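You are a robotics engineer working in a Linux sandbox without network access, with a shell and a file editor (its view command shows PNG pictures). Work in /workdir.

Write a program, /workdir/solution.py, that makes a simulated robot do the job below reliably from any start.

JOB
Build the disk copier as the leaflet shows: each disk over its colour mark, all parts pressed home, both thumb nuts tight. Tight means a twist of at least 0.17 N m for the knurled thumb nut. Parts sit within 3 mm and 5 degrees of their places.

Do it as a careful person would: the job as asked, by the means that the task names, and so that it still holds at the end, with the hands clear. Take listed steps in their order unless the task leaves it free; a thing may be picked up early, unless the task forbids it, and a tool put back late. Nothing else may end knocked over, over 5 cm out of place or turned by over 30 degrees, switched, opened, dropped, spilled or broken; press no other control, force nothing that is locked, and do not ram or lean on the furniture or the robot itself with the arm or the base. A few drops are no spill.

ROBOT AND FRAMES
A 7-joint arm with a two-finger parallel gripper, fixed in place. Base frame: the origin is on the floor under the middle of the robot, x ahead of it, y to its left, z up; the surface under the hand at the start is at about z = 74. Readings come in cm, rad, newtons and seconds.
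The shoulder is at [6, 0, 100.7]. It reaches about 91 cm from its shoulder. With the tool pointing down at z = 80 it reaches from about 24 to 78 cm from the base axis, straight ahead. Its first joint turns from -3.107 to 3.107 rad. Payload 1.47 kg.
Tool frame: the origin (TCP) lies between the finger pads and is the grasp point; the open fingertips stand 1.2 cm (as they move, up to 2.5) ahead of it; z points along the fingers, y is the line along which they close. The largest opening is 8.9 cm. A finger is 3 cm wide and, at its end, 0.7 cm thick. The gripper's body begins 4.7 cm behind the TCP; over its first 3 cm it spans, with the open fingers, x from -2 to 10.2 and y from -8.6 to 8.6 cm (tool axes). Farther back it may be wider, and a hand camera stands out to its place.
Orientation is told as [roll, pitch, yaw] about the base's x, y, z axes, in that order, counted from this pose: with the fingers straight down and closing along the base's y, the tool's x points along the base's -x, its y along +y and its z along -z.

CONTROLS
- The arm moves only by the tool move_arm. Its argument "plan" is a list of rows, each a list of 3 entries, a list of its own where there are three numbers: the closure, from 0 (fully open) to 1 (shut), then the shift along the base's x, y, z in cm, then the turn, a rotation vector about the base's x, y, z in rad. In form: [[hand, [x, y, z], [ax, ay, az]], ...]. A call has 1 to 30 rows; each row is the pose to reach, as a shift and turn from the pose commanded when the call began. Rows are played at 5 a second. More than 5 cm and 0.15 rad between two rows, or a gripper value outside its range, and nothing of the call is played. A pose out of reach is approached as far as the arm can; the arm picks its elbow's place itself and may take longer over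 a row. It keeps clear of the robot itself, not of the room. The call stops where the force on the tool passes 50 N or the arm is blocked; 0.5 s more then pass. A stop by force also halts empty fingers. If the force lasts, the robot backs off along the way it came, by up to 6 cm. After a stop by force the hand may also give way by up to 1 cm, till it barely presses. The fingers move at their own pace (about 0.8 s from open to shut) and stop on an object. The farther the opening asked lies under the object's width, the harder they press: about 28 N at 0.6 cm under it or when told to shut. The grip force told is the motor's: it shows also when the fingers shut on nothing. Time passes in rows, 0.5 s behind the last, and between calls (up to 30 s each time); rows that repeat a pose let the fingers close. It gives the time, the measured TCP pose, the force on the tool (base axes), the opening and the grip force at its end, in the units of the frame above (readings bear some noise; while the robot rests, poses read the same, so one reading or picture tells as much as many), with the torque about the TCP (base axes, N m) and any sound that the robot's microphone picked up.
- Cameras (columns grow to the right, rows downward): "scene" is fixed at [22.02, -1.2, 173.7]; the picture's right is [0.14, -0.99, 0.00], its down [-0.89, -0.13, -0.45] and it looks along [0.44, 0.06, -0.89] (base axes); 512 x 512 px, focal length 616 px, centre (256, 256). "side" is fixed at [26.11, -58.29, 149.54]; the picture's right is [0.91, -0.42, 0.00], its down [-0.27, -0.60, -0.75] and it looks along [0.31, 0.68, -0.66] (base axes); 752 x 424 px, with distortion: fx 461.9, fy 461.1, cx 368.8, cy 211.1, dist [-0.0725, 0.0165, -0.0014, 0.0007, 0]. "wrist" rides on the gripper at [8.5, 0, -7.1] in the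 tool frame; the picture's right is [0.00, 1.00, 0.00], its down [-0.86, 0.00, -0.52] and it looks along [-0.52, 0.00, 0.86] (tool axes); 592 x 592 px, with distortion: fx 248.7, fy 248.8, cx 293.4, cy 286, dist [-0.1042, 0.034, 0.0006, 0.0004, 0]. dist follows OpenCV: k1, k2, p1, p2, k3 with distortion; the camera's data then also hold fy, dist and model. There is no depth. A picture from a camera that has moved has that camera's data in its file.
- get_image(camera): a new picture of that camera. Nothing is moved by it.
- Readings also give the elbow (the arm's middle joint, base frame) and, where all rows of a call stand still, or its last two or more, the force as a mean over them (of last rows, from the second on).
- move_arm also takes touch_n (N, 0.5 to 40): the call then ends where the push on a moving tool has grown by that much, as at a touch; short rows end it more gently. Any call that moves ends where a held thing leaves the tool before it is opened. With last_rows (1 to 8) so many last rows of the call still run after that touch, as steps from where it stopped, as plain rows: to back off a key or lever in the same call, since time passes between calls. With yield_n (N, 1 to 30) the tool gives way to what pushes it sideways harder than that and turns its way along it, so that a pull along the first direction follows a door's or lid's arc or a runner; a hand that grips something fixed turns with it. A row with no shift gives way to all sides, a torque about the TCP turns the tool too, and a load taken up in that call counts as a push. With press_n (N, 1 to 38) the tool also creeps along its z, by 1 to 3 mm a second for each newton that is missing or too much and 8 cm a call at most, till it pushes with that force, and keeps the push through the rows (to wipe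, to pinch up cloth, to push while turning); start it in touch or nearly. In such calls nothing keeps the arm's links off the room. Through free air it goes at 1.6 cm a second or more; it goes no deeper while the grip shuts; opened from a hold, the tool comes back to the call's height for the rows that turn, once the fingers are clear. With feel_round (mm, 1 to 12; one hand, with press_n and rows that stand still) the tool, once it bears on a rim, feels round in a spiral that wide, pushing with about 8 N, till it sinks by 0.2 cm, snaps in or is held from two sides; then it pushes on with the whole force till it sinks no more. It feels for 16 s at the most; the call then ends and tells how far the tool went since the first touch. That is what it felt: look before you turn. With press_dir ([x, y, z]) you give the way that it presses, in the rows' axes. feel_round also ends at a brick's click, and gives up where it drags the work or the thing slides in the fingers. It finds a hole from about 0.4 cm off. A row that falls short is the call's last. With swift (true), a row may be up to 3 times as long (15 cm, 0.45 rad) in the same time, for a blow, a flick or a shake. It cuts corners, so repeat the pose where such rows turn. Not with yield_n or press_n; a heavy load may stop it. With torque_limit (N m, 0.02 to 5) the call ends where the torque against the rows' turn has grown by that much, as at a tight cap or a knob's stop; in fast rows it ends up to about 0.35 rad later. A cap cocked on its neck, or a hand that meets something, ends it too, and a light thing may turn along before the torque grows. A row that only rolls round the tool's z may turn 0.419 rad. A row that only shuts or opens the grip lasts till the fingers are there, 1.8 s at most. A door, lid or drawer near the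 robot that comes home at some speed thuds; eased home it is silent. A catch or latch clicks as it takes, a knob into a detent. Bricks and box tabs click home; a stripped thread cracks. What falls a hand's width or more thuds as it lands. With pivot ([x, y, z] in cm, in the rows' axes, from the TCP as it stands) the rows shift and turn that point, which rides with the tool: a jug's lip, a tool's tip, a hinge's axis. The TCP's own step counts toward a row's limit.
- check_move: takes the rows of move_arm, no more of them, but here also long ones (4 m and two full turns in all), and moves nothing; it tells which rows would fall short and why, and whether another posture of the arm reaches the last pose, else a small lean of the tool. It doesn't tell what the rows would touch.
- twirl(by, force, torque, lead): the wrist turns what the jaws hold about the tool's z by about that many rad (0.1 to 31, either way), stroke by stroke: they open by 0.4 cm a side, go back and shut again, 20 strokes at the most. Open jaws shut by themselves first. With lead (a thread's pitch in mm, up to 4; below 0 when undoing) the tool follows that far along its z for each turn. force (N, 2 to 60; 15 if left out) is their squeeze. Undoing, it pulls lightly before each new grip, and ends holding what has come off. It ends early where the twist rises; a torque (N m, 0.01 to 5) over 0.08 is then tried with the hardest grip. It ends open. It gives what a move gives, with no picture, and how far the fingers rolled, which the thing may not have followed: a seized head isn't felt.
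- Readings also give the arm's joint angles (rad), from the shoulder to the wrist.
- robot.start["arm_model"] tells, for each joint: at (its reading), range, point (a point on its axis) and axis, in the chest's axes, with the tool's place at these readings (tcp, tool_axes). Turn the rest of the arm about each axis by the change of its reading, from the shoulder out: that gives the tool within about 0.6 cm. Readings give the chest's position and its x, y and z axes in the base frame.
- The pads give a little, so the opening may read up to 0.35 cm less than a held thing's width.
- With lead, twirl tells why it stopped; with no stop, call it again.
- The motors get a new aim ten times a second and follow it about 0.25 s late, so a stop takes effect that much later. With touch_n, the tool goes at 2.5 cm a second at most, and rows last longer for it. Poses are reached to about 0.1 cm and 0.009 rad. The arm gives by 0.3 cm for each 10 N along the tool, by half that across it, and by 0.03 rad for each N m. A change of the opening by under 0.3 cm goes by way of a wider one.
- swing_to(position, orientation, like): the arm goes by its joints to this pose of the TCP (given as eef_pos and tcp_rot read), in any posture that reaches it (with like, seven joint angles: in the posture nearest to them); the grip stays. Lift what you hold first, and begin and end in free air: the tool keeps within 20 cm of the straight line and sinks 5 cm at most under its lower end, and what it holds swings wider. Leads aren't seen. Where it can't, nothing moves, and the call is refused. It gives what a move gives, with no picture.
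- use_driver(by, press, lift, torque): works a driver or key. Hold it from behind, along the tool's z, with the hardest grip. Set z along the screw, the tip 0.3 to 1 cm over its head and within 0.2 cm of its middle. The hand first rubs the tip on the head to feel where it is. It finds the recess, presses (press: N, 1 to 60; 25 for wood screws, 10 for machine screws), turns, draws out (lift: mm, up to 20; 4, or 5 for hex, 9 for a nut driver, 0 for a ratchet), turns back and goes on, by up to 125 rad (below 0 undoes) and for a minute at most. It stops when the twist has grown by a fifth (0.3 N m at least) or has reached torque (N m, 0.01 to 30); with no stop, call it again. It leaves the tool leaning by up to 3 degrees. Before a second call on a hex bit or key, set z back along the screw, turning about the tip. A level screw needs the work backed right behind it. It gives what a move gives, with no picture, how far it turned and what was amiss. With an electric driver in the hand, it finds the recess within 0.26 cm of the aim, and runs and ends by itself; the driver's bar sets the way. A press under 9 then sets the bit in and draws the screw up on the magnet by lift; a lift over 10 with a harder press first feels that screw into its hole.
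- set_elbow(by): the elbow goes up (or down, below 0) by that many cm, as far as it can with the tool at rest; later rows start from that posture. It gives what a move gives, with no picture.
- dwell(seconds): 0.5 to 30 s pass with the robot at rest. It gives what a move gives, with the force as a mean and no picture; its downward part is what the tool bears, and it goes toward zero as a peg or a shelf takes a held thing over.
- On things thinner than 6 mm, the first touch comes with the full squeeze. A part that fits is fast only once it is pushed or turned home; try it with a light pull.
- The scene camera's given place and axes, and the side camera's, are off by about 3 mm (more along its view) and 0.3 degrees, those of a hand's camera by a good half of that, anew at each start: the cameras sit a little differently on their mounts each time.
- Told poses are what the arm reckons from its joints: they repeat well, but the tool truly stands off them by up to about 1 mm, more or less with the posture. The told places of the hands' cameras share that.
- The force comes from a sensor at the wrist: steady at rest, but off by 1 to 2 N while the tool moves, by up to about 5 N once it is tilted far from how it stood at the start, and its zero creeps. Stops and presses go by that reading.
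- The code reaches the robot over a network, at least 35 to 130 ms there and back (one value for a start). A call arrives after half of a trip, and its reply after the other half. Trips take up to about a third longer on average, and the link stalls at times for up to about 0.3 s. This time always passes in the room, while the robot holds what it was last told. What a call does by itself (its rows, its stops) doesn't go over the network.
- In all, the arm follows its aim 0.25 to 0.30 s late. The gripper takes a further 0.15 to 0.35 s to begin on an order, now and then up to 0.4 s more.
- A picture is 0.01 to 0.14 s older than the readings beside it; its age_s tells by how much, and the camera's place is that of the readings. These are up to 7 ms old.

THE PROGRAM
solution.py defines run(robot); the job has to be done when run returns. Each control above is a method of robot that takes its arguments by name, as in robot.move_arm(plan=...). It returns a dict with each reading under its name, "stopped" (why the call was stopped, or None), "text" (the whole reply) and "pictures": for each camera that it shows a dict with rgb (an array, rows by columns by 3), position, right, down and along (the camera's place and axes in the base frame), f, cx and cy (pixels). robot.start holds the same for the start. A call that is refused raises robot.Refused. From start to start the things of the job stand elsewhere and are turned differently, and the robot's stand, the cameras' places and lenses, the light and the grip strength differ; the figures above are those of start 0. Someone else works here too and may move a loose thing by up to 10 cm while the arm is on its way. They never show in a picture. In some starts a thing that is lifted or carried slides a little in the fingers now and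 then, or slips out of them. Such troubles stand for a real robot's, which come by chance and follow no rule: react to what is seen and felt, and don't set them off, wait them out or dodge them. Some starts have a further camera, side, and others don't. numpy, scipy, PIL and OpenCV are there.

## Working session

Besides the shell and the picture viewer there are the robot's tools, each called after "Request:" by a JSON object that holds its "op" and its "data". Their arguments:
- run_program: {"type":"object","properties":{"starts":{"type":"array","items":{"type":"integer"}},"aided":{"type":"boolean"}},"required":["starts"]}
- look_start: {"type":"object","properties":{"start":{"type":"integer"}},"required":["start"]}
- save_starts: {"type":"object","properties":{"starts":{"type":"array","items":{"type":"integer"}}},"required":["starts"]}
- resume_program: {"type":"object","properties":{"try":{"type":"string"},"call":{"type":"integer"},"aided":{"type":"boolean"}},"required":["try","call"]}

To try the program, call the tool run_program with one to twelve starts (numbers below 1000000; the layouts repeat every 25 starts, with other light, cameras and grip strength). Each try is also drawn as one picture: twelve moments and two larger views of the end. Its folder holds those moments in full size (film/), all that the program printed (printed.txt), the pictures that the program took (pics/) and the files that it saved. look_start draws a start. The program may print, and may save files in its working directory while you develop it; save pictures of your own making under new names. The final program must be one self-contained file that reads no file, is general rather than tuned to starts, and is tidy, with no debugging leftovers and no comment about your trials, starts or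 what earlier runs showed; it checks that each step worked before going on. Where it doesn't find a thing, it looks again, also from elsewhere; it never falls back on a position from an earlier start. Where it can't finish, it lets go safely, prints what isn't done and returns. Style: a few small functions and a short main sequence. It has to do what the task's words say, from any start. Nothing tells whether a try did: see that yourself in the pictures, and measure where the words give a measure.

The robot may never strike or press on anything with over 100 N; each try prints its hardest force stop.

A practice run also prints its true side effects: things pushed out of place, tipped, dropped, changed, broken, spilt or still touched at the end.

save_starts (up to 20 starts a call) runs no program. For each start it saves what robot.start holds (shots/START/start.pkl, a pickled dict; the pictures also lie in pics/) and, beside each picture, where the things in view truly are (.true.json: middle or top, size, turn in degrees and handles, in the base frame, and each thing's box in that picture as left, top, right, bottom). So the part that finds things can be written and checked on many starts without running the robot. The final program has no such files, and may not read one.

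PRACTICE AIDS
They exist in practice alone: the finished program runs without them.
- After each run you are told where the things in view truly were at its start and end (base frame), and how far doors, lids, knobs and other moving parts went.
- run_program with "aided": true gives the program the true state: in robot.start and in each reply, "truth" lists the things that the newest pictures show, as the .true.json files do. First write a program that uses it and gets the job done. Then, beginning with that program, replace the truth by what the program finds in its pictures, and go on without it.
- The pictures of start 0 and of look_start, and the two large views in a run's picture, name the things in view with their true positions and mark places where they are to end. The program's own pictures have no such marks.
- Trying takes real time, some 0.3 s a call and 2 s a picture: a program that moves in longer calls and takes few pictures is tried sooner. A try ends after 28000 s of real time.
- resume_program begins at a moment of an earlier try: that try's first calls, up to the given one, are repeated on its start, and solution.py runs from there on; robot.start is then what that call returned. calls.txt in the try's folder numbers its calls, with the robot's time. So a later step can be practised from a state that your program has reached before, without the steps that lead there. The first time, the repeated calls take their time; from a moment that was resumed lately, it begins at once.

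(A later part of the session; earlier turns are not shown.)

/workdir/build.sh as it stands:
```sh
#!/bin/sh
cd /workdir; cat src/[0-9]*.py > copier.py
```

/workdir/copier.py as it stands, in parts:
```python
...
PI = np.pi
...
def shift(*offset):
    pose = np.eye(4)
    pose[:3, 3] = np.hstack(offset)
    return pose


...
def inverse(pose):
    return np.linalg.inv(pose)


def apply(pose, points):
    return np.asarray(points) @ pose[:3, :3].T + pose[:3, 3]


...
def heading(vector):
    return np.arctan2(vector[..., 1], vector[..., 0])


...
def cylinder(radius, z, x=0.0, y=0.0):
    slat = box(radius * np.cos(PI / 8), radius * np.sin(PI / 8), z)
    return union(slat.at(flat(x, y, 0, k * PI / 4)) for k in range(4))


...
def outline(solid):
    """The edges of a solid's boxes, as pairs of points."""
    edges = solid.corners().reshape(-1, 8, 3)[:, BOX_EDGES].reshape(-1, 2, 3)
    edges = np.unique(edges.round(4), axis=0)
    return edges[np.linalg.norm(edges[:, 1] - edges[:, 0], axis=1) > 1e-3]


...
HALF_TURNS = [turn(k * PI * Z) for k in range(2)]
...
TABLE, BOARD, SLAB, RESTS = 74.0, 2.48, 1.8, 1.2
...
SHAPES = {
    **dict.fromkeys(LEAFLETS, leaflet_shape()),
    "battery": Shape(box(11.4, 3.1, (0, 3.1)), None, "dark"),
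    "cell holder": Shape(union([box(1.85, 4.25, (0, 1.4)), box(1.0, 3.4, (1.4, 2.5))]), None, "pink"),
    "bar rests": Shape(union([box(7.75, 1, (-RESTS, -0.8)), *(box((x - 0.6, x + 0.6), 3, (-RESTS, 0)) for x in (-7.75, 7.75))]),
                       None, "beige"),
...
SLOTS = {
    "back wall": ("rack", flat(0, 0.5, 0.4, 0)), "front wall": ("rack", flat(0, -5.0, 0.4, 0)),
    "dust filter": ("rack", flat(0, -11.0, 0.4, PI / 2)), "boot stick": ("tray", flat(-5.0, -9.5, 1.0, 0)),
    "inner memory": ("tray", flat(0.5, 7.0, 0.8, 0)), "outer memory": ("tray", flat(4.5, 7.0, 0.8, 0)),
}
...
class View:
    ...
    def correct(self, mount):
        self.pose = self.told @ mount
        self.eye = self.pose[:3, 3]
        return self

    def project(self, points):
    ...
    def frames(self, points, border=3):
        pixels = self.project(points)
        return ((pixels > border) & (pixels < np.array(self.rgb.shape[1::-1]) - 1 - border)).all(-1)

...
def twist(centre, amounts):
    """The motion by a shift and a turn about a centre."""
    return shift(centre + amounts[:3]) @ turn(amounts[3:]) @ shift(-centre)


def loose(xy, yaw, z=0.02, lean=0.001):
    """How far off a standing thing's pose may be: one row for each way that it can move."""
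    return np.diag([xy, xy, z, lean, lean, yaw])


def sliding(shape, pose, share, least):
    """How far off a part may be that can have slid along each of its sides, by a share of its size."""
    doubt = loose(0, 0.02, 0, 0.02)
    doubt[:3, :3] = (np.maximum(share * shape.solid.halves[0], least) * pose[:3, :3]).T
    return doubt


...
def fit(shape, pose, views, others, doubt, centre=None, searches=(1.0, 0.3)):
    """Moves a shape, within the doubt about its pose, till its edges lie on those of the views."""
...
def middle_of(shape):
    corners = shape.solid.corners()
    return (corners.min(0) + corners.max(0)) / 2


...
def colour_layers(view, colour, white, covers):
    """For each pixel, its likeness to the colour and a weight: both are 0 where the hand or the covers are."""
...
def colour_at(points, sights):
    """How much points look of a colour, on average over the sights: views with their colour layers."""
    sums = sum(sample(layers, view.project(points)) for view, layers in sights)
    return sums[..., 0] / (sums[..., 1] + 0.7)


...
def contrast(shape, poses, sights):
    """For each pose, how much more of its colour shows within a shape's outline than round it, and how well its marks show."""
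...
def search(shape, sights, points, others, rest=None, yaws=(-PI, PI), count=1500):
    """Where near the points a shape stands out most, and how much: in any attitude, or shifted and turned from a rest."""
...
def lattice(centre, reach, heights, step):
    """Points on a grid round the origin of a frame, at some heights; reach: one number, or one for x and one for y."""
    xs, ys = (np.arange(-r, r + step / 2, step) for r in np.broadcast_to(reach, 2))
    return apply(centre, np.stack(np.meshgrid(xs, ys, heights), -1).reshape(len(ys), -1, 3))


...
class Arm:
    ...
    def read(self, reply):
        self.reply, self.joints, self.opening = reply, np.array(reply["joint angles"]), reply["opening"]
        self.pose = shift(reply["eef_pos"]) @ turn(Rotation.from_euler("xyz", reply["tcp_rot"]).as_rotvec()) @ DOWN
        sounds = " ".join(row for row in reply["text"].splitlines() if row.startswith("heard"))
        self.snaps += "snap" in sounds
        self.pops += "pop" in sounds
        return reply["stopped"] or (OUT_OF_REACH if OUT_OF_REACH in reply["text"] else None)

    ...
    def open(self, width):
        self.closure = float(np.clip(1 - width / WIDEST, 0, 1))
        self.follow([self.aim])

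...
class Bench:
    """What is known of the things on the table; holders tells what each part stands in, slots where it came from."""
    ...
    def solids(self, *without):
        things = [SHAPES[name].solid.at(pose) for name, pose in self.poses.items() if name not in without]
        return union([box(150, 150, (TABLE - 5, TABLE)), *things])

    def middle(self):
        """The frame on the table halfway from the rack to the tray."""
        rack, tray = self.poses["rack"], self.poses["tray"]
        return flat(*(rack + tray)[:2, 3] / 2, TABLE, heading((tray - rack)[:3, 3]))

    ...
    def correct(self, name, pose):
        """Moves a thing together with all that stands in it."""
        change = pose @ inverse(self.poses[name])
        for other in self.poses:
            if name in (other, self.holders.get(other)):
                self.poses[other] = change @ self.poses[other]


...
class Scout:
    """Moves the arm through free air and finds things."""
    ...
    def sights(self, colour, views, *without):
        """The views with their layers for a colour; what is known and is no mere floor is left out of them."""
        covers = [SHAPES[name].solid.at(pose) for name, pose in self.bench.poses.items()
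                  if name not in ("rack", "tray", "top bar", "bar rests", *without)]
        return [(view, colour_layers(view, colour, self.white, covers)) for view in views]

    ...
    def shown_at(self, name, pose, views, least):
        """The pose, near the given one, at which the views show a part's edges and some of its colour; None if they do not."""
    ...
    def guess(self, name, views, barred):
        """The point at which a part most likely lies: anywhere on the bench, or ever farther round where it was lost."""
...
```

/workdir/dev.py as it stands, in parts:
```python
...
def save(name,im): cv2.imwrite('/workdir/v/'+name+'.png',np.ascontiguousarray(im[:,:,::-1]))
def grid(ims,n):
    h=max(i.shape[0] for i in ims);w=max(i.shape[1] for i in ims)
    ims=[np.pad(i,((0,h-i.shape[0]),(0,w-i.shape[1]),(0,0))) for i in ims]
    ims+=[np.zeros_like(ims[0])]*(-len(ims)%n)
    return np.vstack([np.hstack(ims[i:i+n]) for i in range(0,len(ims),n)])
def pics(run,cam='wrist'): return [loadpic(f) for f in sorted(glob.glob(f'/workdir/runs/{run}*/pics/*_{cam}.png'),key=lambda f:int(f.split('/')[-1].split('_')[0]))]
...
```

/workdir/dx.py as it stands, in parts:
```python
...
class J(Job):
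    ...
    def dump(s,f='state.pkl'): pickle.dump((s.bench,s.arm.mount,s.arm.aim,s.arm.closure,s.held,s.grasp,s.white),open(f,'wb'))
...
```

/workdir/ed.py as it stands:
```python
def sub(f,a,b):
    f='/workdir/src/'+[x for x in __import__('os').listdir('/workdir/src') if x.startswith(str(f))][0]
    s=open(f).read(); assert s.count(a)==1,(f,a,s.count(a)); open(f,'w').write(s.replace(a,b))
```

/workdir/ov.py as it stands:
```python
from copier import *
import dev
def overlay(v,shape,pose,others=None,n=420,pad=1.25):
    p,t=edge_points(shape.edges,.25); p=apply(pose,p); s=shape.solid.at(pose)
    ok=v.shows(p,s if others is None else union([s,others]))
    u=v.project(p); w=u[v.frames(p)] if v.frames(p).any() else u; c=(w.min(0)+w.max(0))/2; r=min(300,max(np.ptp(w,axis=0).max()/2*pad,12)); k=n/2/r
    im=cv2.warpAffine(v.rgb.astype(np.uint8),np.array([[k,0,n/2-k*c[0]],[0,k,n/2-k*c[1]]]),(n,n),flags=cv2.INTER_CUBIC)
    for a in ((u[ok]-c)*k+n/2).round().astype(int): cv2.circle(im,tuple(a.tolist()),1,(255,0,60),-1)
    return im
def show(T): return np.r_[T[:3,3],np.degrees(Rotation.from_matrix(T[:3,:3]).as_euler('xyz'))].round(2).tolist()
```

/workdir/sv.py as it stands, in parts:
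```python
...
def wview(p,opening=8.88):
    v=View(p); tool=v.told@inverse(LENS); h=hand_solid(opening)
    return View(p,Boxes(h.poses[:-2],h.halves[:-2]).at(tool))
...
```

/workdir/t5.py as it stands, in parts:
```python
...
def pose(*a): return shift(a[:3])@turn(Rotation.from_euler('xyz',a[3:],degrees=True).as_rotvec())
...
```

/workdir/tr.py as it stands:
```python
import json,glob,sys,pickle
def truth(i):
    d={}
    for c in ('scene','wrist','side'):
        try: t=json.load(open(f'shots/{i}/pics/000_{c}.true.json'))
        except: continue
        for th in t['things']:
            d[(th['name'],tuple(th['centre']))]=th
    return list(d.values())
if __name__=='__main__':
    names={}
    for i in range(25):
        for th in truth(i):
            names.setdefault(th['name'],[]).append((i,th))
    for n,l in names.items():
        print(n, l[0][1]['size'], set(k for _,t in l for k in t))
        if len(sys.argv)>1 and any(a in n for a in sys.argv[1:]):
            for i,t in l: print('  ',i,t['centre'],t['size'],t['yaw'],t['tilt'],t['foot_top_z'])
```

```bash
cd /workdir && sed -n '360,401p' runs/033_start346/log.txt | grep -v "swing_to" | cut -c1-190 | tail -26; echo; sed -n '527,553p;641,690p' runs/033_start346/log.txt | grep -v "swing_to" | cut -c1-190
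```

```text
inhand same []  T [0.02, -0.13, -2.33] yaw 0.1 tilt 4
refit base [0.01, -0.01, -0.0, -0.0, 0.0, -0.11] 0.85 426 T [-0.0, -0.14, -0.05] yaw 0.1 tilt 0
  #316 move_arm {'n': 6, 'd': [-0.01, 0.0, -11.41]} t 738.8 [54.53, -0.36, 86.1] F [0.0, -0.2, -0.6] M [0.07, -0.01, 0.02] o 0.84 27.7
  #317 move_arm {'touch_n': 6, 'n': 7, 'd': [0.0, -0.0, -2.0]} t 740.5 [54.57, -0.36, 84.56] F [-0.2, -0.1, 0.8] M [0.02, 0.01, 0.0] o 0.84 27.8 stopped in row 6: touch the 
  #318 move_arm {'n': 3, 'd': [0.0, 0.0, 1.5]} t 741.8 [54.61, -0.35, 86.02] F [0.0, -0.1, -0.6] M [0.05, -0.02, 0.02] o 0.84 27.4
  #319 pic wrist
inhand same []  T [-0.01, -0.15, -2.3] yaw 0.1 tilt 4
refit base [0.05, -0.03, -0.0, 0.0, 0.0, -0.04] 0.85 343 T [0.02, -0.08, -0.05] yaw 0.1 tilt 0
  #320 move_arm {'touch_n': 6, 'n': 3, 'd': [-0.03, -0.05, -1.95]} t 743.7 [54.55, -0.39, 84.53] F [0.0, 0.1, 0.4] M [-0.03, -0.02, 0.02] o 0.84 28.1 stopped in row 2: touch the 
  #321 move_arm {'touch_n': 4, 'n': 13, 'd': [-0.01, -0.01, -2.62]} t 744.9 [54.56, -0.36, 84.53] F [-0.3, 0.1, 1.3] M [-0.04, 0.03, 0.0] o 0.84 27.6 stopped in row 3: touch the 
  #322 move_arm {'n': 3, 'd': [0.0, 0.0, -0.42]} t 746.0 [54.62, -0.28, 84.49] F [-2.4, 0.8, 6.8] M [-0.24, 0.16, -0.02] o 0.84 28.0
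  #323 move_arm {'n': 4, 'd': [0.0, 0.0, 2.5]} t 747.5 [54.5, -0.36, 86.57] F [-0.4, -0.1, -0.8] M [0.04, -0.07, 0.02] o 0.84 27.8
  #324 move_arm {'touch_n': 6, 'n': 3, 'd': [-0.71, -0.02, 0.0]} t 748.7 [53.79, -0.37, 86.59] F [0.1, -0.1, -0.5] M [0.06, 0.0, 0.02] o 0.84 27.7
  #325 move_arm {'touch_n': 4, 'n': 21, 'd': [0.0, -0.0, -4.7]} t 750.7 [53.87, -0.37, 85.28] F [-0.2, -0.3, 0.5] M [0.11, 0.01, 0.03] o 0.84 27.7 stopped in row 7: touch the 
slide -2.67
  #326 move_arm {'n': 3, 'd': [0.0, 0.0, 1.5]} t 752.0 [53.81, -0.39, 86.82] F [0.0, -0.2, -0.5] M [0.06, -0.02, 0.02] o 0.84 27.6
  #327 move_arm {'touch_n': 6, 'n': 3, 'd': [0.69, 0.01, 0.0]} t 753.2 [54.51, -0.4, 86.76] F [0.0, -0.1, -0.7] M [0.05, -0.02, 0.02] o 0.84 28.0
  #328 move_arm {'touch_n': 4, 'n': 11, 'd': [0.0, -0.0, -2.2]} t 756.0 [54.56, -0.4, 84.56] F [0.3, -0.4, -0.5] M [0.09, 0.03, 0.02] o 0.84 28.5
  #329 move_arm {'touch_n': 5, 'n': 11, 'd': [0.0, 0.0, -1.28]} t 757.5 [54.59, -0.39, 84.55] F [-0.1, -0.3, 0.6] M [0.0, 0.02, 0.02] o 0.84 27.8 stopped in row 4: touch the 
lowered [-0.01, -0.03, 0.67, 0.13, 0.09, 0.05]
  #330 move_arm {'n': 3, 'd': [0.0, 0.0, 0.0]} t 759.1 [54.59, -0.38, 84.55] F [0.2, -0.3, 0.0] M [0.08, 0.01, 0.02] o 1.36 0.0
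  #331 move_arm {'n': 5, 'd': [0.0, 0.0, 3.95]} t 760.7 [54.53, -0.4, 88.45] F [0.1, -0.3, 0.0] M [0.07, 0.0, 0.02] o 1.36 0.1
PROUD?
  #332 pic wrist
refit front wall [0.0, 0.11, -0.09, -0.31, 0.01, 0.33] 0.47 191 T [0.29, 0.0, 0.69] yaw -0.2 tilt 9
RESULT front wall ok

PLAN yellow disk 3.51 7.0 [-1.5, 0.0, 2.81, 0.0, -67.5, 0.0] 0 cpu 0.3
  #424 move_arm {'n': 14, 'd': [5.14, 1.63, 0.78]} t 965.7 [68.39, 14.06, 93.08] F [-0.3, -0.3, 0.0] M [0.07, -0.05, 0.0] o 8.88 0.1 J [0.061, 0.574, 0.047, 1.405, 0.4, 1.143, -1.602]
  #425 move_arm {'n': 3, 'd': [0.0, 0.0, 0.0]} t 967.3 [68.39, 14.06, 93.08] F [-0.2, -0.2, -0.2] M [0.07, -0.04, 0.01] o 7.8 0.0
  #426 pic wrist
refit yellow disk [0.0, -0.04, 0.01, -0.07, -0.0, 0.0] 0.88 235 T [0.1, -0.12, 0.01] yaw 28.4 tilt 90
  #427 move_arm {'n': 7, 'd': [-0.03, -0.01, -12.93]} t 969.6 [68.41, 14.03, 80.15] F [0.1, -0.2, 0.0] M [0.05, 0.0, 0.02] o 7.8 0.1
  #428 pic wrist
refit yellow disk [0.0, 0.0, 0.03, -0.03, 0.0, 0.0] 0.86 435 T [0.09, -0.09, 0.02] yaw 28.4 tilt 90
  #429 move_arm {'touch_n': 6, 'n': 5, 'd': [0.0, -0.03, -2.4]} t 971.8 [68.4, 14.03, 77.8] F [-0.2, 0.1, -0.2] M [0.03, -0.04, 0.01] o 7.8 0.1
  #430 move_arm {'n': 3, 'd': [0.0, 0.0, 0.0]} t 973.6 [68.4, 14.02, 77.82] F [-0.4, -0.2, 0.2] M [0.04, -0.01, 0.01] o 7.0 27.5
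  #431 move_arm {'n': 6, 'd': [0.0, 0.0, 2.5]} t 975.4 [68.39, 13.98, 80.25] F [0.0, -0.3, -1.1] M [0.09, -0.01, 0.02] o 7.0 27.6
  #432 move_arm {'n': 17, 'd': [-18.36, 19.86, -2.05]} t 979.5 [50.22, 34.09, 78.87] F [-0.5, -0.9, 8.3] M [0.28, 0.08, 0.03] o 7.0 28.4 J [0.545, 0.496, 0.094, 1.944, 0.082, 0.637, -1.033]
  #433 pic wrist
inhand [-0.23, 0.0, 0.27, 0.19, 3.34, -0.07] [] TAKEN T [0.12, 0.12, -0.07] yaw 6.3 tilt 78
  #434 move_arm {'touch_n': 3, 'n': 12, 'd': [-0.0, 0.31, -2.38]} t 980.9 [50.19, 34.12, 78.86] F [-0.6, -0.7, 0.4] M [0.13, 0.0, 0.03] o 7.0 27.5 stopped in row 2: touch the 
  #435 move_arm {'n': 3, 'd': [0.0, 0.0, 0.0]} t 982.5 [50.19, 34.12, 78.87] F [-0.1, -0.2, 0.0] M [0.05, -0.03, 0.02] o 7.52 0.0
  #436 move_arm {'n': 5, 'd': [0.0, 0.0, 3.92]} t 984.1 [50.25, 34.12, 82.82] F [0.3, -0.3, -0.1] M [0.08, 0.03, 0.02] o 7.52 0.1
  #437 pic wrist
refit yellow disk [0.15, 0.18, 0.52, 0.41, -0.0, -0.12] 0.39 234 T [0.02, 0.5, 0.52] yaw -0.3 tilt 93
PLAN yellow disk 6.48 7.0 [-1.38, 0.0, 9.59, 0.0, 30.0, 180.0] 0 cpu 0.4
  #438 move_arm {'n': 28, 'd': [0.3, -7.01, 11.44]} t 991.8 [50.53, 27.03, 94.23] F [0.0, -0.2, -0.1] M [0.06, -0.01, 0.01] o 7.52 0.1 J [0.401, 0.094, -0.101, 2.155, 0.991, 0.929, 1.213]
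  #440 move_arm {'n': 3, 'd': [0.0, 0.0, 0.0]} t 994.5 [50.33, 26.79, 94.2] F [0.0, -0.2, -0.1] M [0.07, -0.01, 0.01] o 7.72 0.1
  #441 pic wrist
refit yellow disk [0.1, 0.16, 0.35, 1.84, 0.01, -0.55] 0.33 241 T [0.04, 0.86, 0.52] yaw 1.6 tilt 93
PRINT Trouble with the yellow disk: the yellow disk is not where it was.
  #442 move_arm {'n': 3, 'd': [0.0, 0.0, 0.0]} t 996.4 [50.33, 26.79, 94.2] F [-0.1, -0.2, -0.2] M [0.08, -0.02, 0.0] o 8.24 0.1
PLAN yellow disk 1.75 7.0 [-0.0, 0.0, 9.3, 0.0, 0.0, -180.0] 0 cpu 0.1
  #510 move_arm {'n': 29, 'd': [0.24, 0.33, 2.3]} t 1160.3 [55.78, -27.99, 93.16] F [0.2, -0.3, -0.5] M [0.06, 0.03, 0.01] o 7.52 0.1 J [-0.635, 0.372, 0.145, 1.663, -0.058, 1.114, -1.258]
  #512 move_arm {'n': 3, 'd': [0.0, 0.0, 0.0]} t 1163.0 [55.78, -27.99, 93.16] F [0.4, -0.5, -0.4] M [0.1, 0.06, 0.02] o 7.84 0.1
  #513 pic wrist
refit yellow disk [0.17, -0.06, 0.0, -0.0, 0.0, 0.15] 0.85 309 T [0.05, -0.07, -0.02] yaw 0.0 tilt 0
  #514 move_arm {'n': 5, 'd': [0.16, 0.07, -2.29]} t 1164.9 [55.93, -27.9, 90.89] F [0.4, -0.4, 0.3] M [0.09, 0.06, 0.01] o 7.84 0.0
  #515 pic wrist
refit yellow disk [-0.0, 0.01, 0.0, -0.01, 0.0, 0.1] 0.84 618 T [0.06, -0.08, -0.02] yaw -0.1 tilt 0
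  #516 move_arm {'touch_n': 6, 'n': 8, 'd': [-0.01, 0.01, -5.77]} t 1168.4 [55.96, -27.92, 85.07] F [0.3, -0.7, -0.2] M [0.12, 0.05, 0.02] o 7.84 0.2
  #517 move_arm {'n': 3, 'd': [0.0, 0.0, 0.0]} t 1170.2 [55.95, -27.92, 85.09] F [0.1, -0.1, -0.2] M [0.05, 0.02, 0.02] o 7.0 27.6
  #518 move_arm {'n': 6, 'd': [0.0, 0.0, 2.5]} t 1172.0 [55.94, -27.89, 87.6] F [0.3, -0.4, -1.1] M [0.08, 0.05, 0.01] o 7.0 27.7
  #519 move_arm {'n': 24, 'd': [2.12, 28.53, 13.12]} t 1177.5 [58.05, 0.62, 100.71] F [0.4, -0.6, -1.1] M [0.11, 0.06, 0.01] o 7.0 27.5 J [0.035, 0.15, -0.023, 1.742, -0.002, 1.251, 1.56]
  #520 pic wrist
inhand same []  T [0.06, -0.02, 0.06] yaw -0.4 tilt 0
refit base [0.03, -0.1, -0.0, -0.01, 0.0, -0.24] 0.91 310 T [0.1, -0.14, -0.05] yaw 0.0 tilt 0
  #521 move_arm {'n': 5, 'd': [-0.09, -0.03, -4.01]} t 1179.7 [57.94, 0.61, 96.69] F [0.1, -0.4, -1.4] M [0.09, 0.02, 0.02] o 7.0 28.0
  #522 move_arm {'touch_n': 6, 'n': 6, 'd': [0.0, -0.0, -2.0]} t 1181.5 [57.96, 0.58, 94.69] F [0.3, -0.5, -1.2] M [0.11, 0.03, 0.01] o 7.0 27.8
  #523 pic wrist
inhand same []  T [0.04, -0.08, 0.08] yaw 0.1 tilt 0
refit base [0.0, 0.02, 0.0, -0.01, -0.0, -0.1] 0.89 279 T [0.08, -0.13, -0.05] yaw 0.1 tilt 0
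  #524 move_arm {'touch_n': 6, 'n': 3, 'd': [0.02, -0.0, -0.0]} t 1183.3 [57.97, 0.59, 94.7] F [0.4, -0.4, -1.2] M [0.09, 0.05, 0.01] o 7.0 27.8
  #525 move_arm {'touch_n': 4, 'n': 11, 'd': [0.0, -0.0, -2.2]} t 1185.2 [58.07, 0.59, 93.79] F [0.1, -0.1, 0.1] M [0.06, 0.09, 0.01] o 7.0 28.4 stopped in row 7: touch the 
  #526 move_arm {'n': 3, 'd': [0.0, 0.0, 0.91]} t 1186.4 [57.98, 0.6, 94.69] F [0.3, -0.2, -1.4] M [0.06, 0.05, 0.01] o 7.0 28.0
  #527 move_arm {'n': 4, 'd': [0.0, 0.0, 2.5]} t 1187.8 [58.02, 0.59, 97.18] F [0.3, 0.1, -1.6] M [0.02, 0.04, 0.01] o 7.0 28.2
  #528 move_arm {'touch_n': 6, 'n': 3, 'd': [0.7, 0.02, 0.0]} t 1189.1 [58.71, 0.6, 97.18] F [0.4, -0.2, -1.4] M [0.06, 0.06, 0.01] o 7.0 28.2
  #529 move_arm {'touch_n': 4, 'n': 21, 'd': [0.0, -0.01, -4.7]} t 1193.6 [58.72, 0.56, 93.07] F [0.3, -0.2, 0.1] M [0.09, 0.0, 0.02] o 7.0 27.9 stopped in row 20: touch the
slide 0.13
  #530 move_arm {'n': 3, 'd': [0.0, 0.0, 1.5]} t 1194.8 [58.73, 0.57, 94.54] F [0.0, -0.2, -1.4] M [0.06, -0.01, 0.02] o 7.0 27.3
  #531 move_arm {'touch_n': 6, 'n': 4, 'd': [0.4, 0.01, -0.04]} t 1196.2 [59.2, 0.63, 94.55] F [0.2, -0.6, -1.6] M [0.12, 0.03, 0.0] o 7.0 27.9
  #532 move_arm {'touch_n': 4, 'n': 8, 'd': [0.0, 0.0, -1.45]} t 1198.4 [59.21, 0.64, 93.18] F [0.3, -0.3, 0.9] M [0.07, 0.08, 0.0] o 7.0 28.4
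  #533 move_arm {'touch_n': 2.5, 'n': 12, 'd': [0.95, 0.01, 0.0]} t 1201.4 [60.03, 0.61, 93.05] F [-1.3, -0.4, -1.5] M [0.11, 0.19, 0.01] o 7.0 27.2
  #534 move_arm {'touch_n': 4, 'n': 11, 'd': [-1.53, -0.02, -0.47]} t 1204.2 [58.52, 0.6, 92.65] F [-1.7, -0.5, -1.2] M [0.09, 0.18, 0.01] o 7.0 28.0
  #535 move_arm {'touch_n': 4, 'n': 8, 'd': [-0.52, -0.01, -0.24]} t 1206.5 [58.06, 0.58, 92.38] F [1.0, -0.8, -0.8] M [0.03, -0.01, 0.01] o 7.0 27.5
  #536 move_arm {'touch_n': 8, 'n': 16, 'd': [0.0, 0.0, -5.39]} t 1210.3 [58.17, 0.47, 87.42] F [1.2, -2.2, 5.0] M [-0.07, 0.05, 0.26] o 7.0 27.2
  #537 move_arm {'n': 7, 'd': [0.0, 0.0, 7.15]} t 1212.3 [58.05, 0.6, 94.09] F [0.2, -0.3, -1.2] M [0.07, 0.03, 0.01] o 7.0 28.1
  #538 move_arm {'touch_n': 6, 'n': 4, 'd': [1.15, 0.08, 0.4]} t 1213.8 [59.23, 0.62, 94.52] F [-0.2, -0.4, -1.4] M [0.09, -0.02, 0.0] o 7.0 27.6
  #539 move_arm {'touch_n': 4, 'n': 8, 'd': [0.0, 0.0, -1.45]} t 1216.0 [59.2, 0.63, 93.17] F [0.3, -0.4, 0.5] M [0.1, 0.1, 0.0] o 7.0 27.4
  #540 move_arm {'touch_n': 2.5, 'n': 12, 'd': [0.95, 0.01, 0.0]} t 1219.0 [60.07, 0.69, 93.08] F [-1.3, -0.8, -1.2] M [0.13, 0.25, 0.0] o 7.0 28.2
  #541 move_arm {'touch_n': 4, 'n': 11, 'd': [-1.53, -0.02, -0.47]} t 1221.8 [58.56, 0.63, 92.58] F [-2.2, -0.8, -1.6] M [0.1, 0.31, 0.01] o 7.0 28.1
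  #542 move_arm {'touch_n': 4, 'n': 8, 'd': [-0.52, -0.01, -0.24]} t 1224.0 [58.15, 0.65, 92.42] F [0.3, -0.5, -1.1] M [0.1, 0.04, 0.01] o 7.0 27.2
  #543 move_arm {'touch_n': 8, 'n': 16, 'd': [0.0, 0.0, -5.43]} t 1227.8 [58.18, 0.55, 87.26] F [-0.3, -2.6, 5.0] M [-0.06, 0.22, 0.24] o 7.0 27.8
  #544 move_arm {'n': 7, 'd': [0.0, 0.0, 7.31]} t 1229.8 [58.08, 0.67, 94.25] F [0.2, -0.2, -1.5] M [0.05, 0.03, 0.0] o 7.0 27.8
  #545 move_arm {'touch_n': 6, 'n': 4, 'd': [0.95, -0.05, 0.28]} t 1231.2 [59.03, 0.63, 94.45] F [0.4, -0.5, -1.3] M [0.09, 0.05, 0.0] o 7.0 28.0
  #546 move_arm {'touch_n': 4, 'n': 8, 'd': [0.0, 0.0, -1.45]} t 1233.4 [59.11, 0.61, 93.17] F [0.4, -0.3, 1.4] M [0.07, 0.13, 0.0] o 7.0 27.8
  #547 move_arm {'touch_n': 2.5, 'n': 12, 'd': [0.95, 0.01, 0.0]} t 1236.4 [59.97, 0.63, 93.06] F [-0.8, -0.7, -1.6] M [0.11, 0.12, -0.01] o 7.0 27.8
  #548 move_arm {'touch_n': 4, 'n': 11, 'd': [-1.53, -0.02, -0.47]} t 1239.2 [58.44, 0.61, 92.61] F [-1.0, -0.6, -0.9] M [0.06, 0.13, 0.0] o 7.0 28.1
  #549 move_arm {'touch_n': 4, 'n': 8, 'd': [-0.52, -0.01, -0.24]} t 1241.4 [58.03, 0.57, 92.37] F [1.6, -0.5, -1.2] M [0.09, -0.05, 0.01] o 7.0 27.7
  #550 move_arm {'touch_n': 8, 'n': 16, 'd': [0.0, 0.0, -5.38]} t 1245.2 [58.12, 0.5, 87.31] F [2.5, -1.3, 3.1] M [0.0, -0.06, 0.15] o 7.0 27.5
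  #551 move_arm {'n': 7, 'd': [0.0, 0.0, 7.26]} t 1247.2 [57.99, 0.59, 94.27] F [0.5, -0.4, -1.2] M [0.09, 0.07, 0.01] o 7.0 27.6
```

View /workdir/runs/033_start346/film.png

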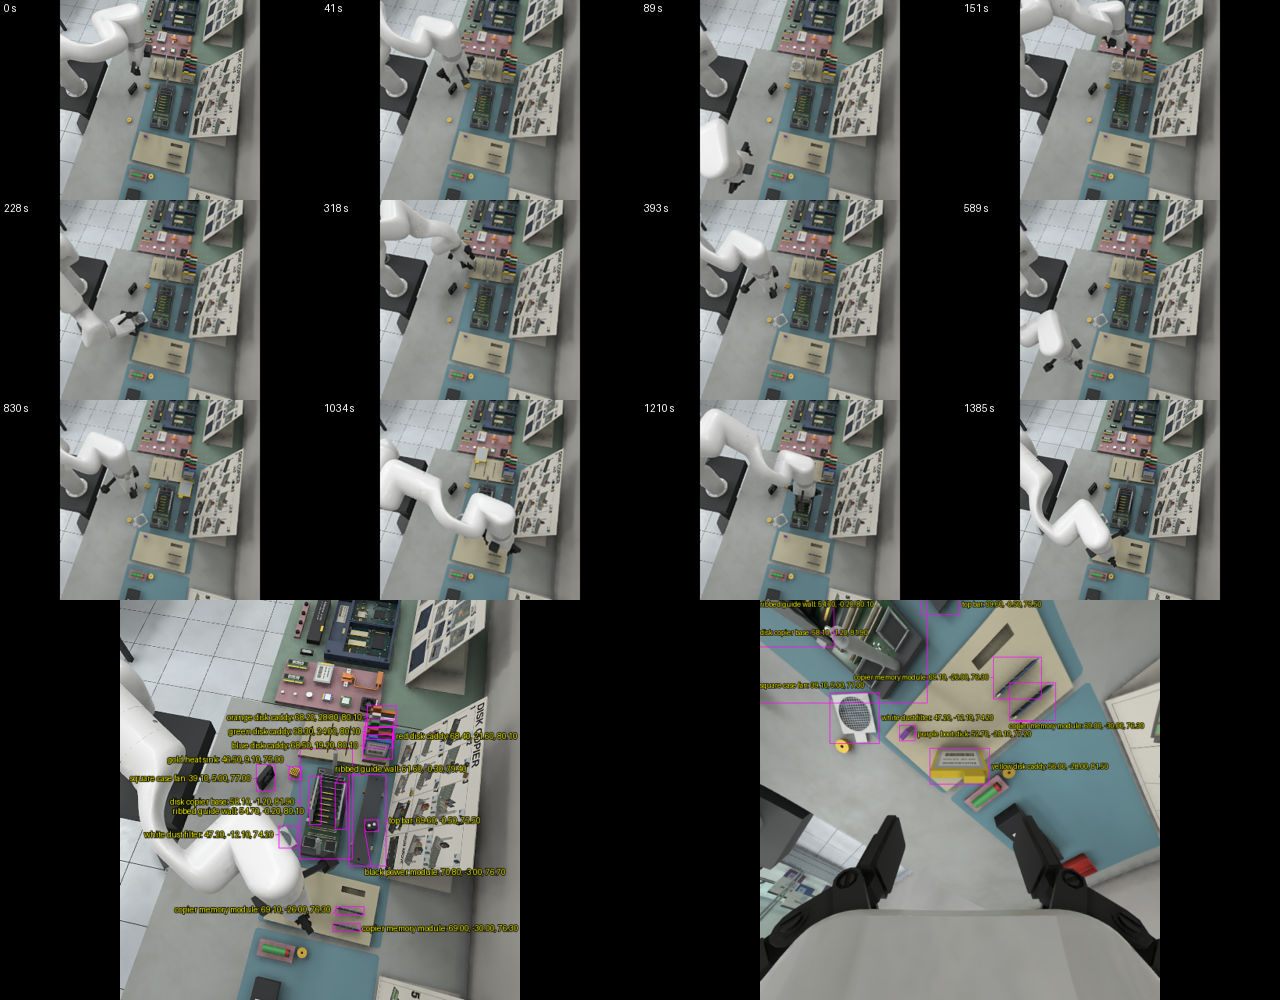

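```bash
cd /workdir && cat sv.py | head -20; grep -n "def overlay" -A14 ov.py; cat > t85.py <<'E'
from dx import *
import dev,warnings; warnings.simplefilter('ignore')
from sv import wview
from ov import overlay
def load(run,i):
    L=pickle.load(open(f'runs/{run}/looks.pkl','rb'))[i]; P=dev.pics(run)
    n,spot,ks,poses,_,mount,white,r=L
    return n,spot,[wview(P[k]).correct(mount) for k in ks],poses,white,r,P,mount
def crop(v,c,n=200,w=60):
    u=v.project(c).astype(int); im=np.pad(v.rgb,((w,w),(w,w),(0,0)))[u[1]:u[1]+2*w,u[0]:u[0]+2*w]; return cv2.resize(im,(n,n),interpolation=cv2.INTER_CUBIC)
if __name__=='__main__':
    ims=[]
    for run,i in (('033_start333',0),('033_start326',1),('033_start343',0),('033_start346',0)):
        n,spot,V,poses,white,r,P,mount=load(run,i); c=apply(r[1],middle_of(SHAPES[n])); ims+=[crop(v,c,250,55) for v in V]
    dev.save('a',dev.grid(ims,4))
E
python t85.py
```

```text
"""survey data set"""
from tw import *
from tr import truth
import dev
STARTS=[102,131,158,111,138,165,116,142,103,130,162,123]
def wview(p,opening=8.88):
    v=View(p); tool=v.told@inverse(LENS); h=hand_solid(opening)
    return View(p,Boxes(h.poses[:-2],h.halves[:-2]).at(tool))
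def views(s,run='018'): return [wview(p) for p in dev.pics(f'{run}_start{s}')[1:]]
import pickle,glob
class Off(Scout):
    def __init__(s,run):
        s.d=glob.glob(f'/workdir/runs/{run}')[0]; s.looks=pickle.load(open(s.d+'/looks.pkl','rb')); s.held=None
        n,spot,ks,poses,fx,s.mount,s.white,r=s.looks[0]
        s.all=[wview(p,1.0 if k>45 else 8.88).correct(s.mount) for k,p in enumerate(dev.pics(run))]; s.views=s.all[1:min(ks)]
        s.bench=Bench(); s.at(0)
        s.T=truth(int(s.d.split('start')[1])%25)
    def at(s,i):
        n,spot,ks,poses,fx,_,_,r=s.looks[i]; s.bench.poses=dict(poses); return n,spot,[s.all[k] for k in ks],r
3:def overlay(v,shape,pose,others=None,n=420,pad=1.25):
4-    p,t=edge_points(shape.edges,.25); p=apply(pose,p); s=shape.solid.at(pose)
5-    ok=v.shows(p,s if others is None else union([s,others]))
6-    u=v.project(p); w=u[v.frames(p)] if v.frames(p).any() else u; c=(w.min(0)+w.max(0))/2; r=min(300,max(np.ptp(w,axis=0).max()/2*pad,12)); k=n/2/r
7-    im=cv2.warpAffine(v.rgb.astype(np.uint8),np.array([[k,0,n/2-k*c[0]],[0,k,n/2-k*c[1]]]),(n,n),flags=cv2.INTER_CUBIC)
8-    for a in ((u[ok]-c)*k+n/2).round().astype(int): cv2.circle(im,tuple(a.tolist()),1,(255,0,60),-1)
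9-    return im
10-def show(T): return np.r_[T[:3,3],np.degrees(Rotation.from_matrix(T[:3,:3]).as_euler('xyz'))].round(2).tolist()
```

View /workdir/v/a.png

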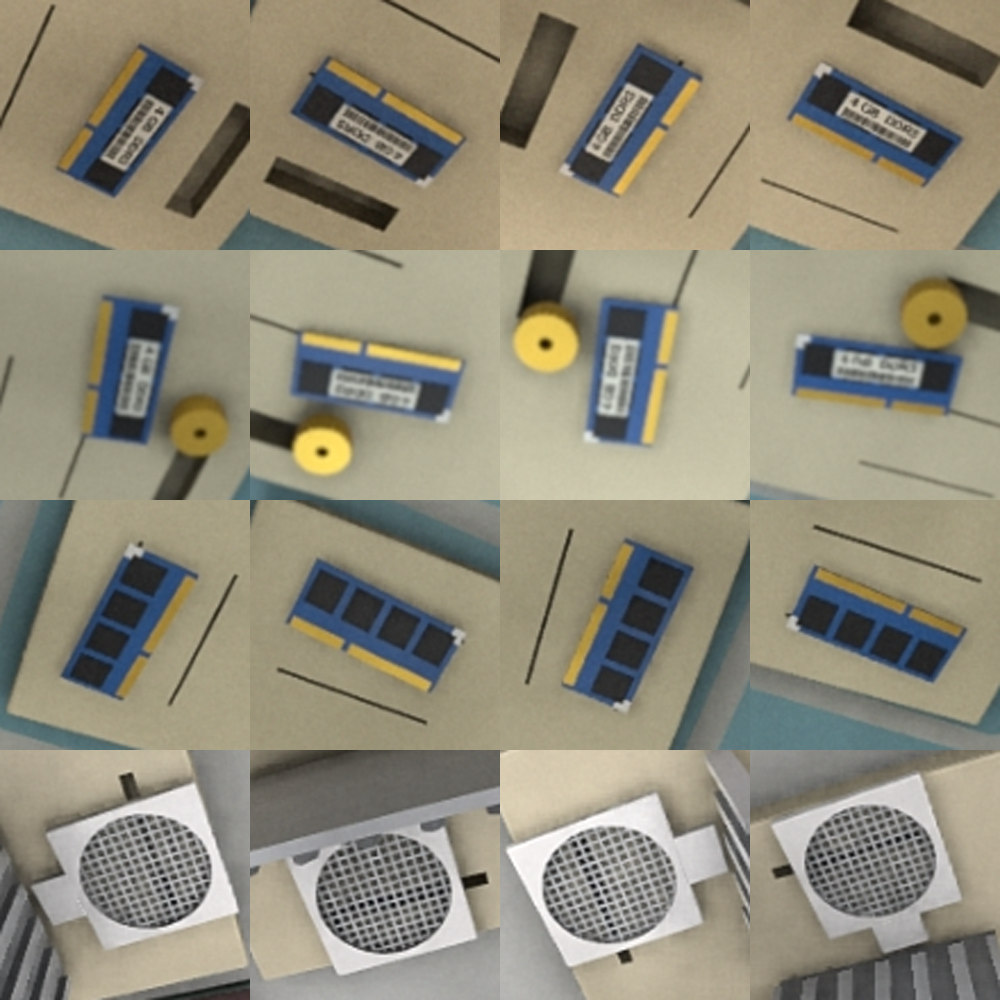

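```bash
cd /workdir && cat > t86.py <<'E'
from t85 import *
ims=[]
for run,i in (('033_start333',0),('033_start326',1),('033_start326',2),('033_start343',0)):
    n,spot,V,poses,white,r,P,mount=load(run,i); sh=SHAPES[n]; b=Bench(); b.poses=poses
    ims+=[overlay(v,sh,r[1],n=250) for v in V[:2]]
    ms=[fit(sh,r[1]@twist(np.array([0,0,1.5]),np.r_[0,0,0,PI*a]),V,b.solids(),loose(.2,.03)) for a in (0*X,X,Y,Z)]
    S=[(v,colour_layers(v,'gold',white,[])) for v in V]
    pts=np.array([(0,y,0.22) for y in (-2.8,-2,-1,0,1.5,2.5)])
    print(run,[round(m.share,2) for m in ms],[round(float(colour_at(apply(m.pose,pts),S).mean()),2) for m in ms])
dev.save('a',dev.grid(ims,4))
E
time python t86.py; grep -n "inhand\|refit inner" runs/033_start333/log.txt | sed -n 5,22p | cut -c1-150
```

```text
033_start333 [0.7, 0.82, 0.74, 0.68] [0.0, 0.82, 0.73, 0.0]
033_start326 [0.8, 0.62, 0.59, 0.7] [0.8, 0.0, 0.0, 0.72]
033_start326 [0.65, 0.85, 0.76, 0.63] [0.0, 0.74, 0.68, 0.0]
033_start343 [0.87, 0.64, 0.67, 0.79] [0.84, 0.0, 0.0, 0.77]
128:refit inner memory [0.0, 0.03, 0.09, 0.09, 0.0, -0.0] 0.72 312 T [0.03, 0.13, 0.05] yaw 28.2 tilt 90
131:refit inner memory [-0.0, 0.0, 0.01, -0.13, 0.0, -0.0] 0.7 569 T [0.04, 0.13, 0.05] yaw 26.6 tilt 90
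140:inhand same []  T [-0.01, 0.08, -0.07] yaw 0.3 tilt 168
145:refit inner memory [0.11, -0.07, -0.02, -0.07, -0.0, -0.34] 0.64 253 T [0.01, 0.07, -0.02] yaw 0.6 tilt 168
151:refit inner memory [-0.02, 0.12, 0.0, 0.12, 0.0, 0.6] 0.55 280 T [0.12, 0.08, -0.02] yaw 0.0 tilt 168
154:refit inner memory [-0.07, -0.02, 0.01, -0.03, 0.0, -0.17] 0.64 510 T [0.11, 0.16, -0.02] yaw 0.2 tilt 168
161:inhand same []  T [-0.03, 0.1, -0.03] yaw 0.3 tilt 180
166:inhand same []  T [-0.03, 0.09, 0.01] yaw 0.3 tilt 180
173:inhand same []  T [-0.07, 0.06, -0.07] yaw 0.0 tilt 179
180:inhand same []  T [-0.02, 0.07, 0.01] yaw 0.3 tilt 180
188:inhand [-0.0, -0.0, 0.07, 0.0, 0.0, -0.0] [] TAKEN T [-0.08, 0.11, -0.11] yaw 0.1 tilt 178
195:inhand same []  T [-0.05, 0.03, -0.09] yaw -0.0 tilt 179
202:inhand same []  T [-0.04, 0.12, -0.05] yaw -0.0 tilt 179
real	0m8.033s
user	0m10.948s
sys	0m0.232s
```

View /workdir/v/a.png

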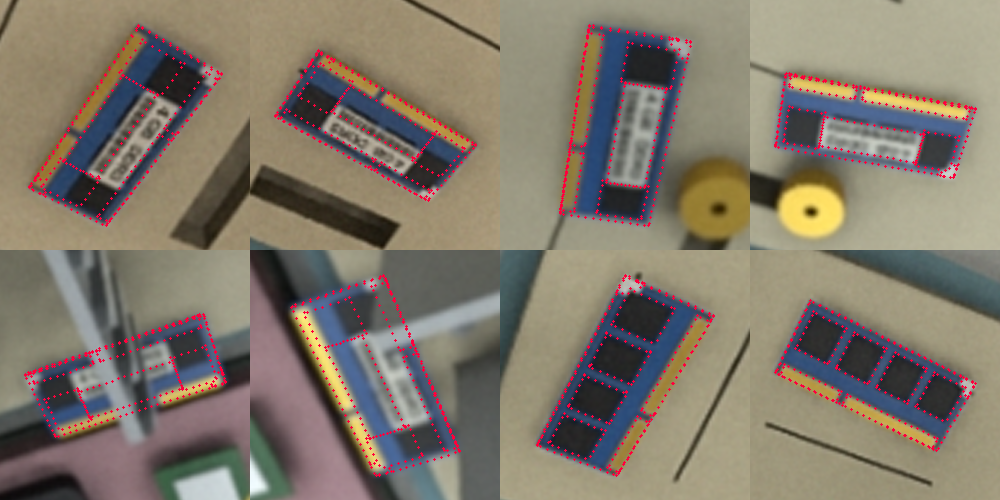

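```bash
cd /workdir && cat > t87.py <<'E'
from t85 import *
import glob,re
cases=[]
for f in sorted(glob.glob('runs/0[23]*/looks.pkl')):
    run=f.split('/')[1]
    if run[:3] not in ('024','025','028','033'): continue
    log=open(f'runs/{run}/log.txt').read().split('\n'); k=-1; fresh=False
    for l in log:
        if l.startswith('AGAIN'): fresh='filter' in l
        if l.startswith('locate'):
            k+=1
            if fresh and 'filter' in l:
                fresh=False; m=re.search(r' T (\[.*?\]) yaw \S+ tilt (\d+)',l); cases.append((run,k,np.array(eval(m[1])),int(m[2])))
data=[]
for run,k,T,tilt in cases:
    n,spot,ks,poses,_,mount,white,r=pickle.load(open(f'runs/{run}/looks.pkl','rb'))[k]; P=dev.pics(run)
    c=apply(r[1],middle_of(SHAPES[n]))+T; V=[wview(p).correct(mount) for p in P[min(ks)-10:min(ks)]]
    if any(d[0]==run and np.linalg.norm(d[1]-c)<1 for d in data): continue
    data.append((run,c,tilt,V,poses,white)); print(run,c.round(1),tilt)
pickle.dump(data,open('filt.pkl','wb'))
ims=[]
for run,c,tilt,V,poses,white in data:
    W=sorted([v for v in V if v.frames(c[None]).all()],key=lambda v:np.linalg.norm(v.project(c)-(293,250)))[:2]
    for v in W: ims.append(crop(v,c,150,60))
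dev.save('a',dev.grid(ims,8))
E
time python t87.py
```

```text
024_start326 [47.6 17.4 75.6] 110
024_start328 [47.9 21.1 75.7] 111
024_start343 [47.8 22.  75.7] 112
024_start348 [51.3 13.2 78.9] 14
033_start333 [47.9 27.6 75.7] 112
033_start335 [53.9 22.7 78.6] 45
033_start343 [51.3 22.  78.9] 13
033_start346 [49.6 23.2 76. ] 90
033_start346 [ 47.2 -12.1  74.2] 90
real	0m26.320s
user	0m23.790s
sys	0m1.501s
```

View /workdir/v/a.png

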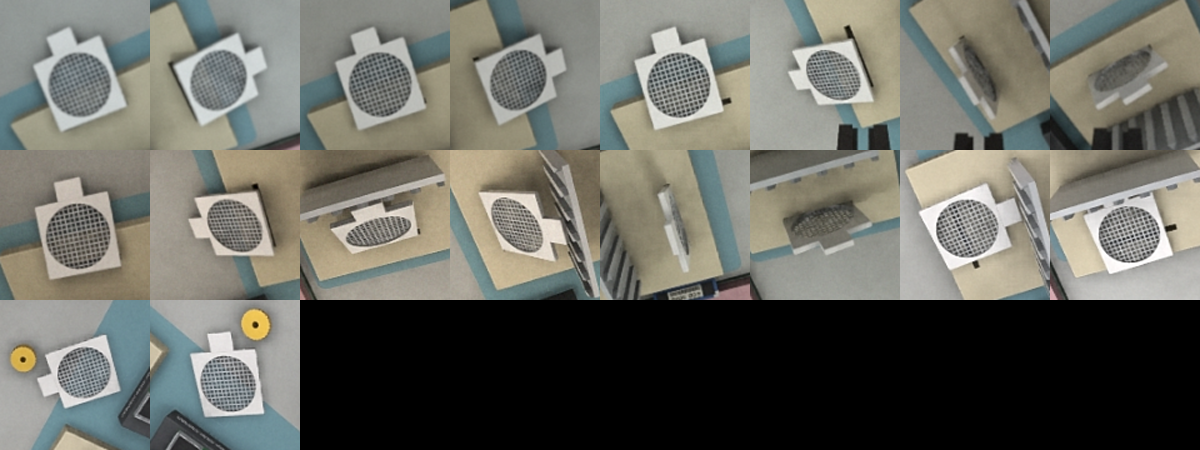

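```bash
cd /workdir && cat > t88.py <<'E'
from t85 import *
run='033_start835'; L=pickle.load(open(f'runs/{run}/looks.pkl','rb')); P=dev.pics(run)
b,mount,_,_,_,_,white=pickle.load(open(f'runs/{run}/state_165.pkl','rb'))
k=[min(l[2]) for l in L]; print([(l[0],min(l[2])) for l in L])
k0=min(l[2] for l in L if min(l[2])>45)[0]
V=[wview(p).correct(mount) for p in P[k0-10:k0-4]]
s=Scout.__new__(Scout); s.bench=b; s.white=white; n='cell holder'; sh=SHAPES[n]; old=b.poses[n]; S=s.sights('pink',V,n); mid=b.middle()
print(show(old),contrast(sh,old[None],S))
for t in range(6):
    p,m=search(sh,S,lattice(mid@shift(50,0,0),22,[1.5],.7),b.solids(n),shift(TABLE*Z),heading(mid[:3,0])+np.array([-PI,PI])); print(show(p),round(m,2))
c=old[:3,3]; W=[(v,l) for v,l in S if v.frames(c[None]).all()][:4]
ims=[overlay(v,sh._replace(edges=outline(sh.solid)),old,n=250,pad=1.6) for v,l in W]
import copy
for v,l in W:
    u=copy.copy(v); u.rgb=np.uint8(np.dstack([l[...,0]*255,l[...,0]*255,l[...,1]*100])); ims.append(overlay(u,sh._replace(edges=outline(sh.solid)),old,n=250,pad=1.6))
dev.save('b',dev.grid(ims,len(W)))
E
time python t88.py
```

```text
[('fan', 19), ('power module', 19), ('power module', 23), ('heat sink', 27), ('left nut', 27), ('left nut', 31), ('right nut', 35), ('fan', 55), ('power module', 55), ('power module', 59), ('heat sink', 63), ('left nut', 63), ('left nut', 67), ('right nut', 71), ('right nut', 163)]
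[60.91, -37.75, 74.0, 0.0, 0.0, -102.59] [0.323]
[60.69, -37.77, 74.0, 0.0, 0.0, 76.09] 0.34
[60.58, -37.7, 74.0, 0.0, 0.0, 75.65] 0.34
[60.7, -37.76, 74.0, 0.0, 0.0, -104.06] 0.34
[60.71, -37.78, 74.0, 0.0, 0.0, 77.44] 0.33
[60.68, -37.76, 74.0, 0.0, 0.0, 75.53] 0.34
[60.46, -37.64, 74.0, 0.0, 0.0, 75.32] 0.33
real	0m9.453s
user	0m9.126s
sys	0m0.488s
```

View /workdir/v/b.png

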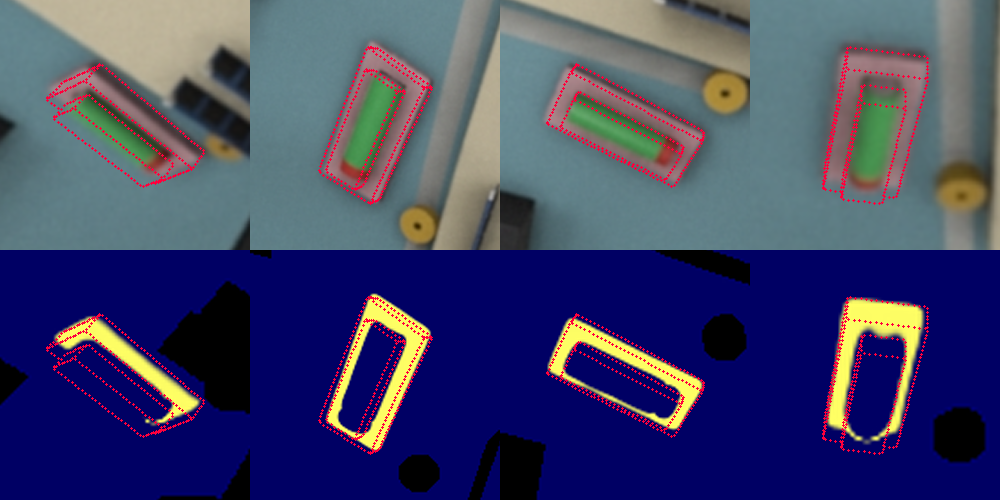

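```bash
cd /workdir && python - <<'E'
from ed import sub
sub(20,'None, "pink")','None, "pink frame")')
sub(20,'7.78, "white", HALF_TURNS','7.78, "bright frame", HALF_TURNS')
sub(35,'"pale": (-0.01, 0.01, 0.042, -1.0, 0.9, 0.1),','"pale": (-0.01, 0.01, 0.042, -1.0, 0.9, 0.1), "bright": (0.0, 0.02, 0.05, 0.15, 0.9, 0.04),')
sub(55,'''        match = fit(shape, pose, views, others, sliding(shape, pose, 0.1, (0.15, 0.15, 0.4)))
''','''        crooked = np.r_[0, 0, 0, 0.12 * pose[:3, np.argmin(shape.solid.halves[0])]]
        match = fit(shape, pose, views, others, np.r_[sliding(shape, pose, 0.1, (0.15, 0.15, 0.4)), [crooked]])
''')
E
./build.sh; cat > t89.py <<'E'
from t85 import *
data=pickle.load(open('filt.pkl','rb')); n='dust filter'; sh=SHAPES[n]; ims=[]
import copy
for run,c,tilt,V,poses,white in data:
    s=Scout.__new__(Scout); s.bench=b=Bench(); b.poses=dict(poses); s.white=white
    home=b.poses['rack']@SLOTS[n][1]; s.lost=home if c[1]>0 else shift(c)
    W=sorted([v for v in V if v.frames(c[None]).all()],key=lambda v:np.linalg.norm(v.project(c)-(293,250)))[:1]
    for v in W:
        l=np.log((cv2.GaussianBlur(np.float32(v.rgb),None,.8)/white).mean(-1)+.01); u=copy.copy(v); u.rgb=np.uint8(np.dstack([255*(l>.3),255*(l>.15),255*(l>0)])); ims.append(crop(u,c,200,100))
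        u.rgb=np.uint8(255*np.dstack([colour_layers(v,sh.colour,white,[])[...,0]]*3)); ims.append(crop(u,c,200,100))
    p=s.shown_at(n,home,V[-4:],0.54)
    g=s.guess(n,V,[cylinder(24,(69,105))]); print(run,tilt,'guess off',np.linalg.norm(g-c).round(1),'home',None if p is None else show(inverse(home)@p),flush=True)
dev.save('a',dev.grid(ims,6))
E
time python t89.py & cd /workdir; sed -i "s/'pink'/'pink frame'/" t88.py; python t88.py; wait
```

```text
024_start326 110 guess off 0.1 home None
024_start328 111 guess off 0.2 home None
024_start343 112 guess off 0.3 home None
024_start348 14 guess off 14.1 home [-0.02, -0.48, 0.09, -13.14, 0.85, 0.11]
[('fan', 19), ('power module', 19), ('power module', 23), ('heat sink', 27), ('left nut', 27), ('left nut', 31), ('right nut', 35), ('fan', 55), ('power module', 55), ('power module', 59), ('heat sink', 63), ('left nut', 63), ('left nut', 67), ('right nut', 71), ('right nut', 163)]
[60.91, -37.75, 74.0, 0.0, 0.0, -102.59] [0.817]
[60.67, -37.58, 74.0, 0.0, 0.0, 77.15] 0.85
[60.67, -37.58, 74.0, 0.0, 0.0, -103.07] 0.85
[60.67, -37.58, 74.0, 0.0, 0.0, 77.07] 0.85
[60.71, -37.56, 74.0, 0.0, 0.0, 77.57] 0.85
[60.68, -37.58, 74.0, 0.0, 0.0, 77.15] 0.85
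[60.67, -37.56, 74.0, 0.0, 0.0, -102.47] 0.85
033_start333 112 guess off 0.2 home None
033_start335 45 guess off 0.4 home None
033_start343 13 guess off 14.5 home [0.04, 0.34, 0.68, 13.0, -0.06, 0.12]
033_start346 90 guess off 0.7 home None
033_start346 90 guess off 0.5 home None
real	0m20.852s
user	0m20.863s
sys	0m0.878s
```

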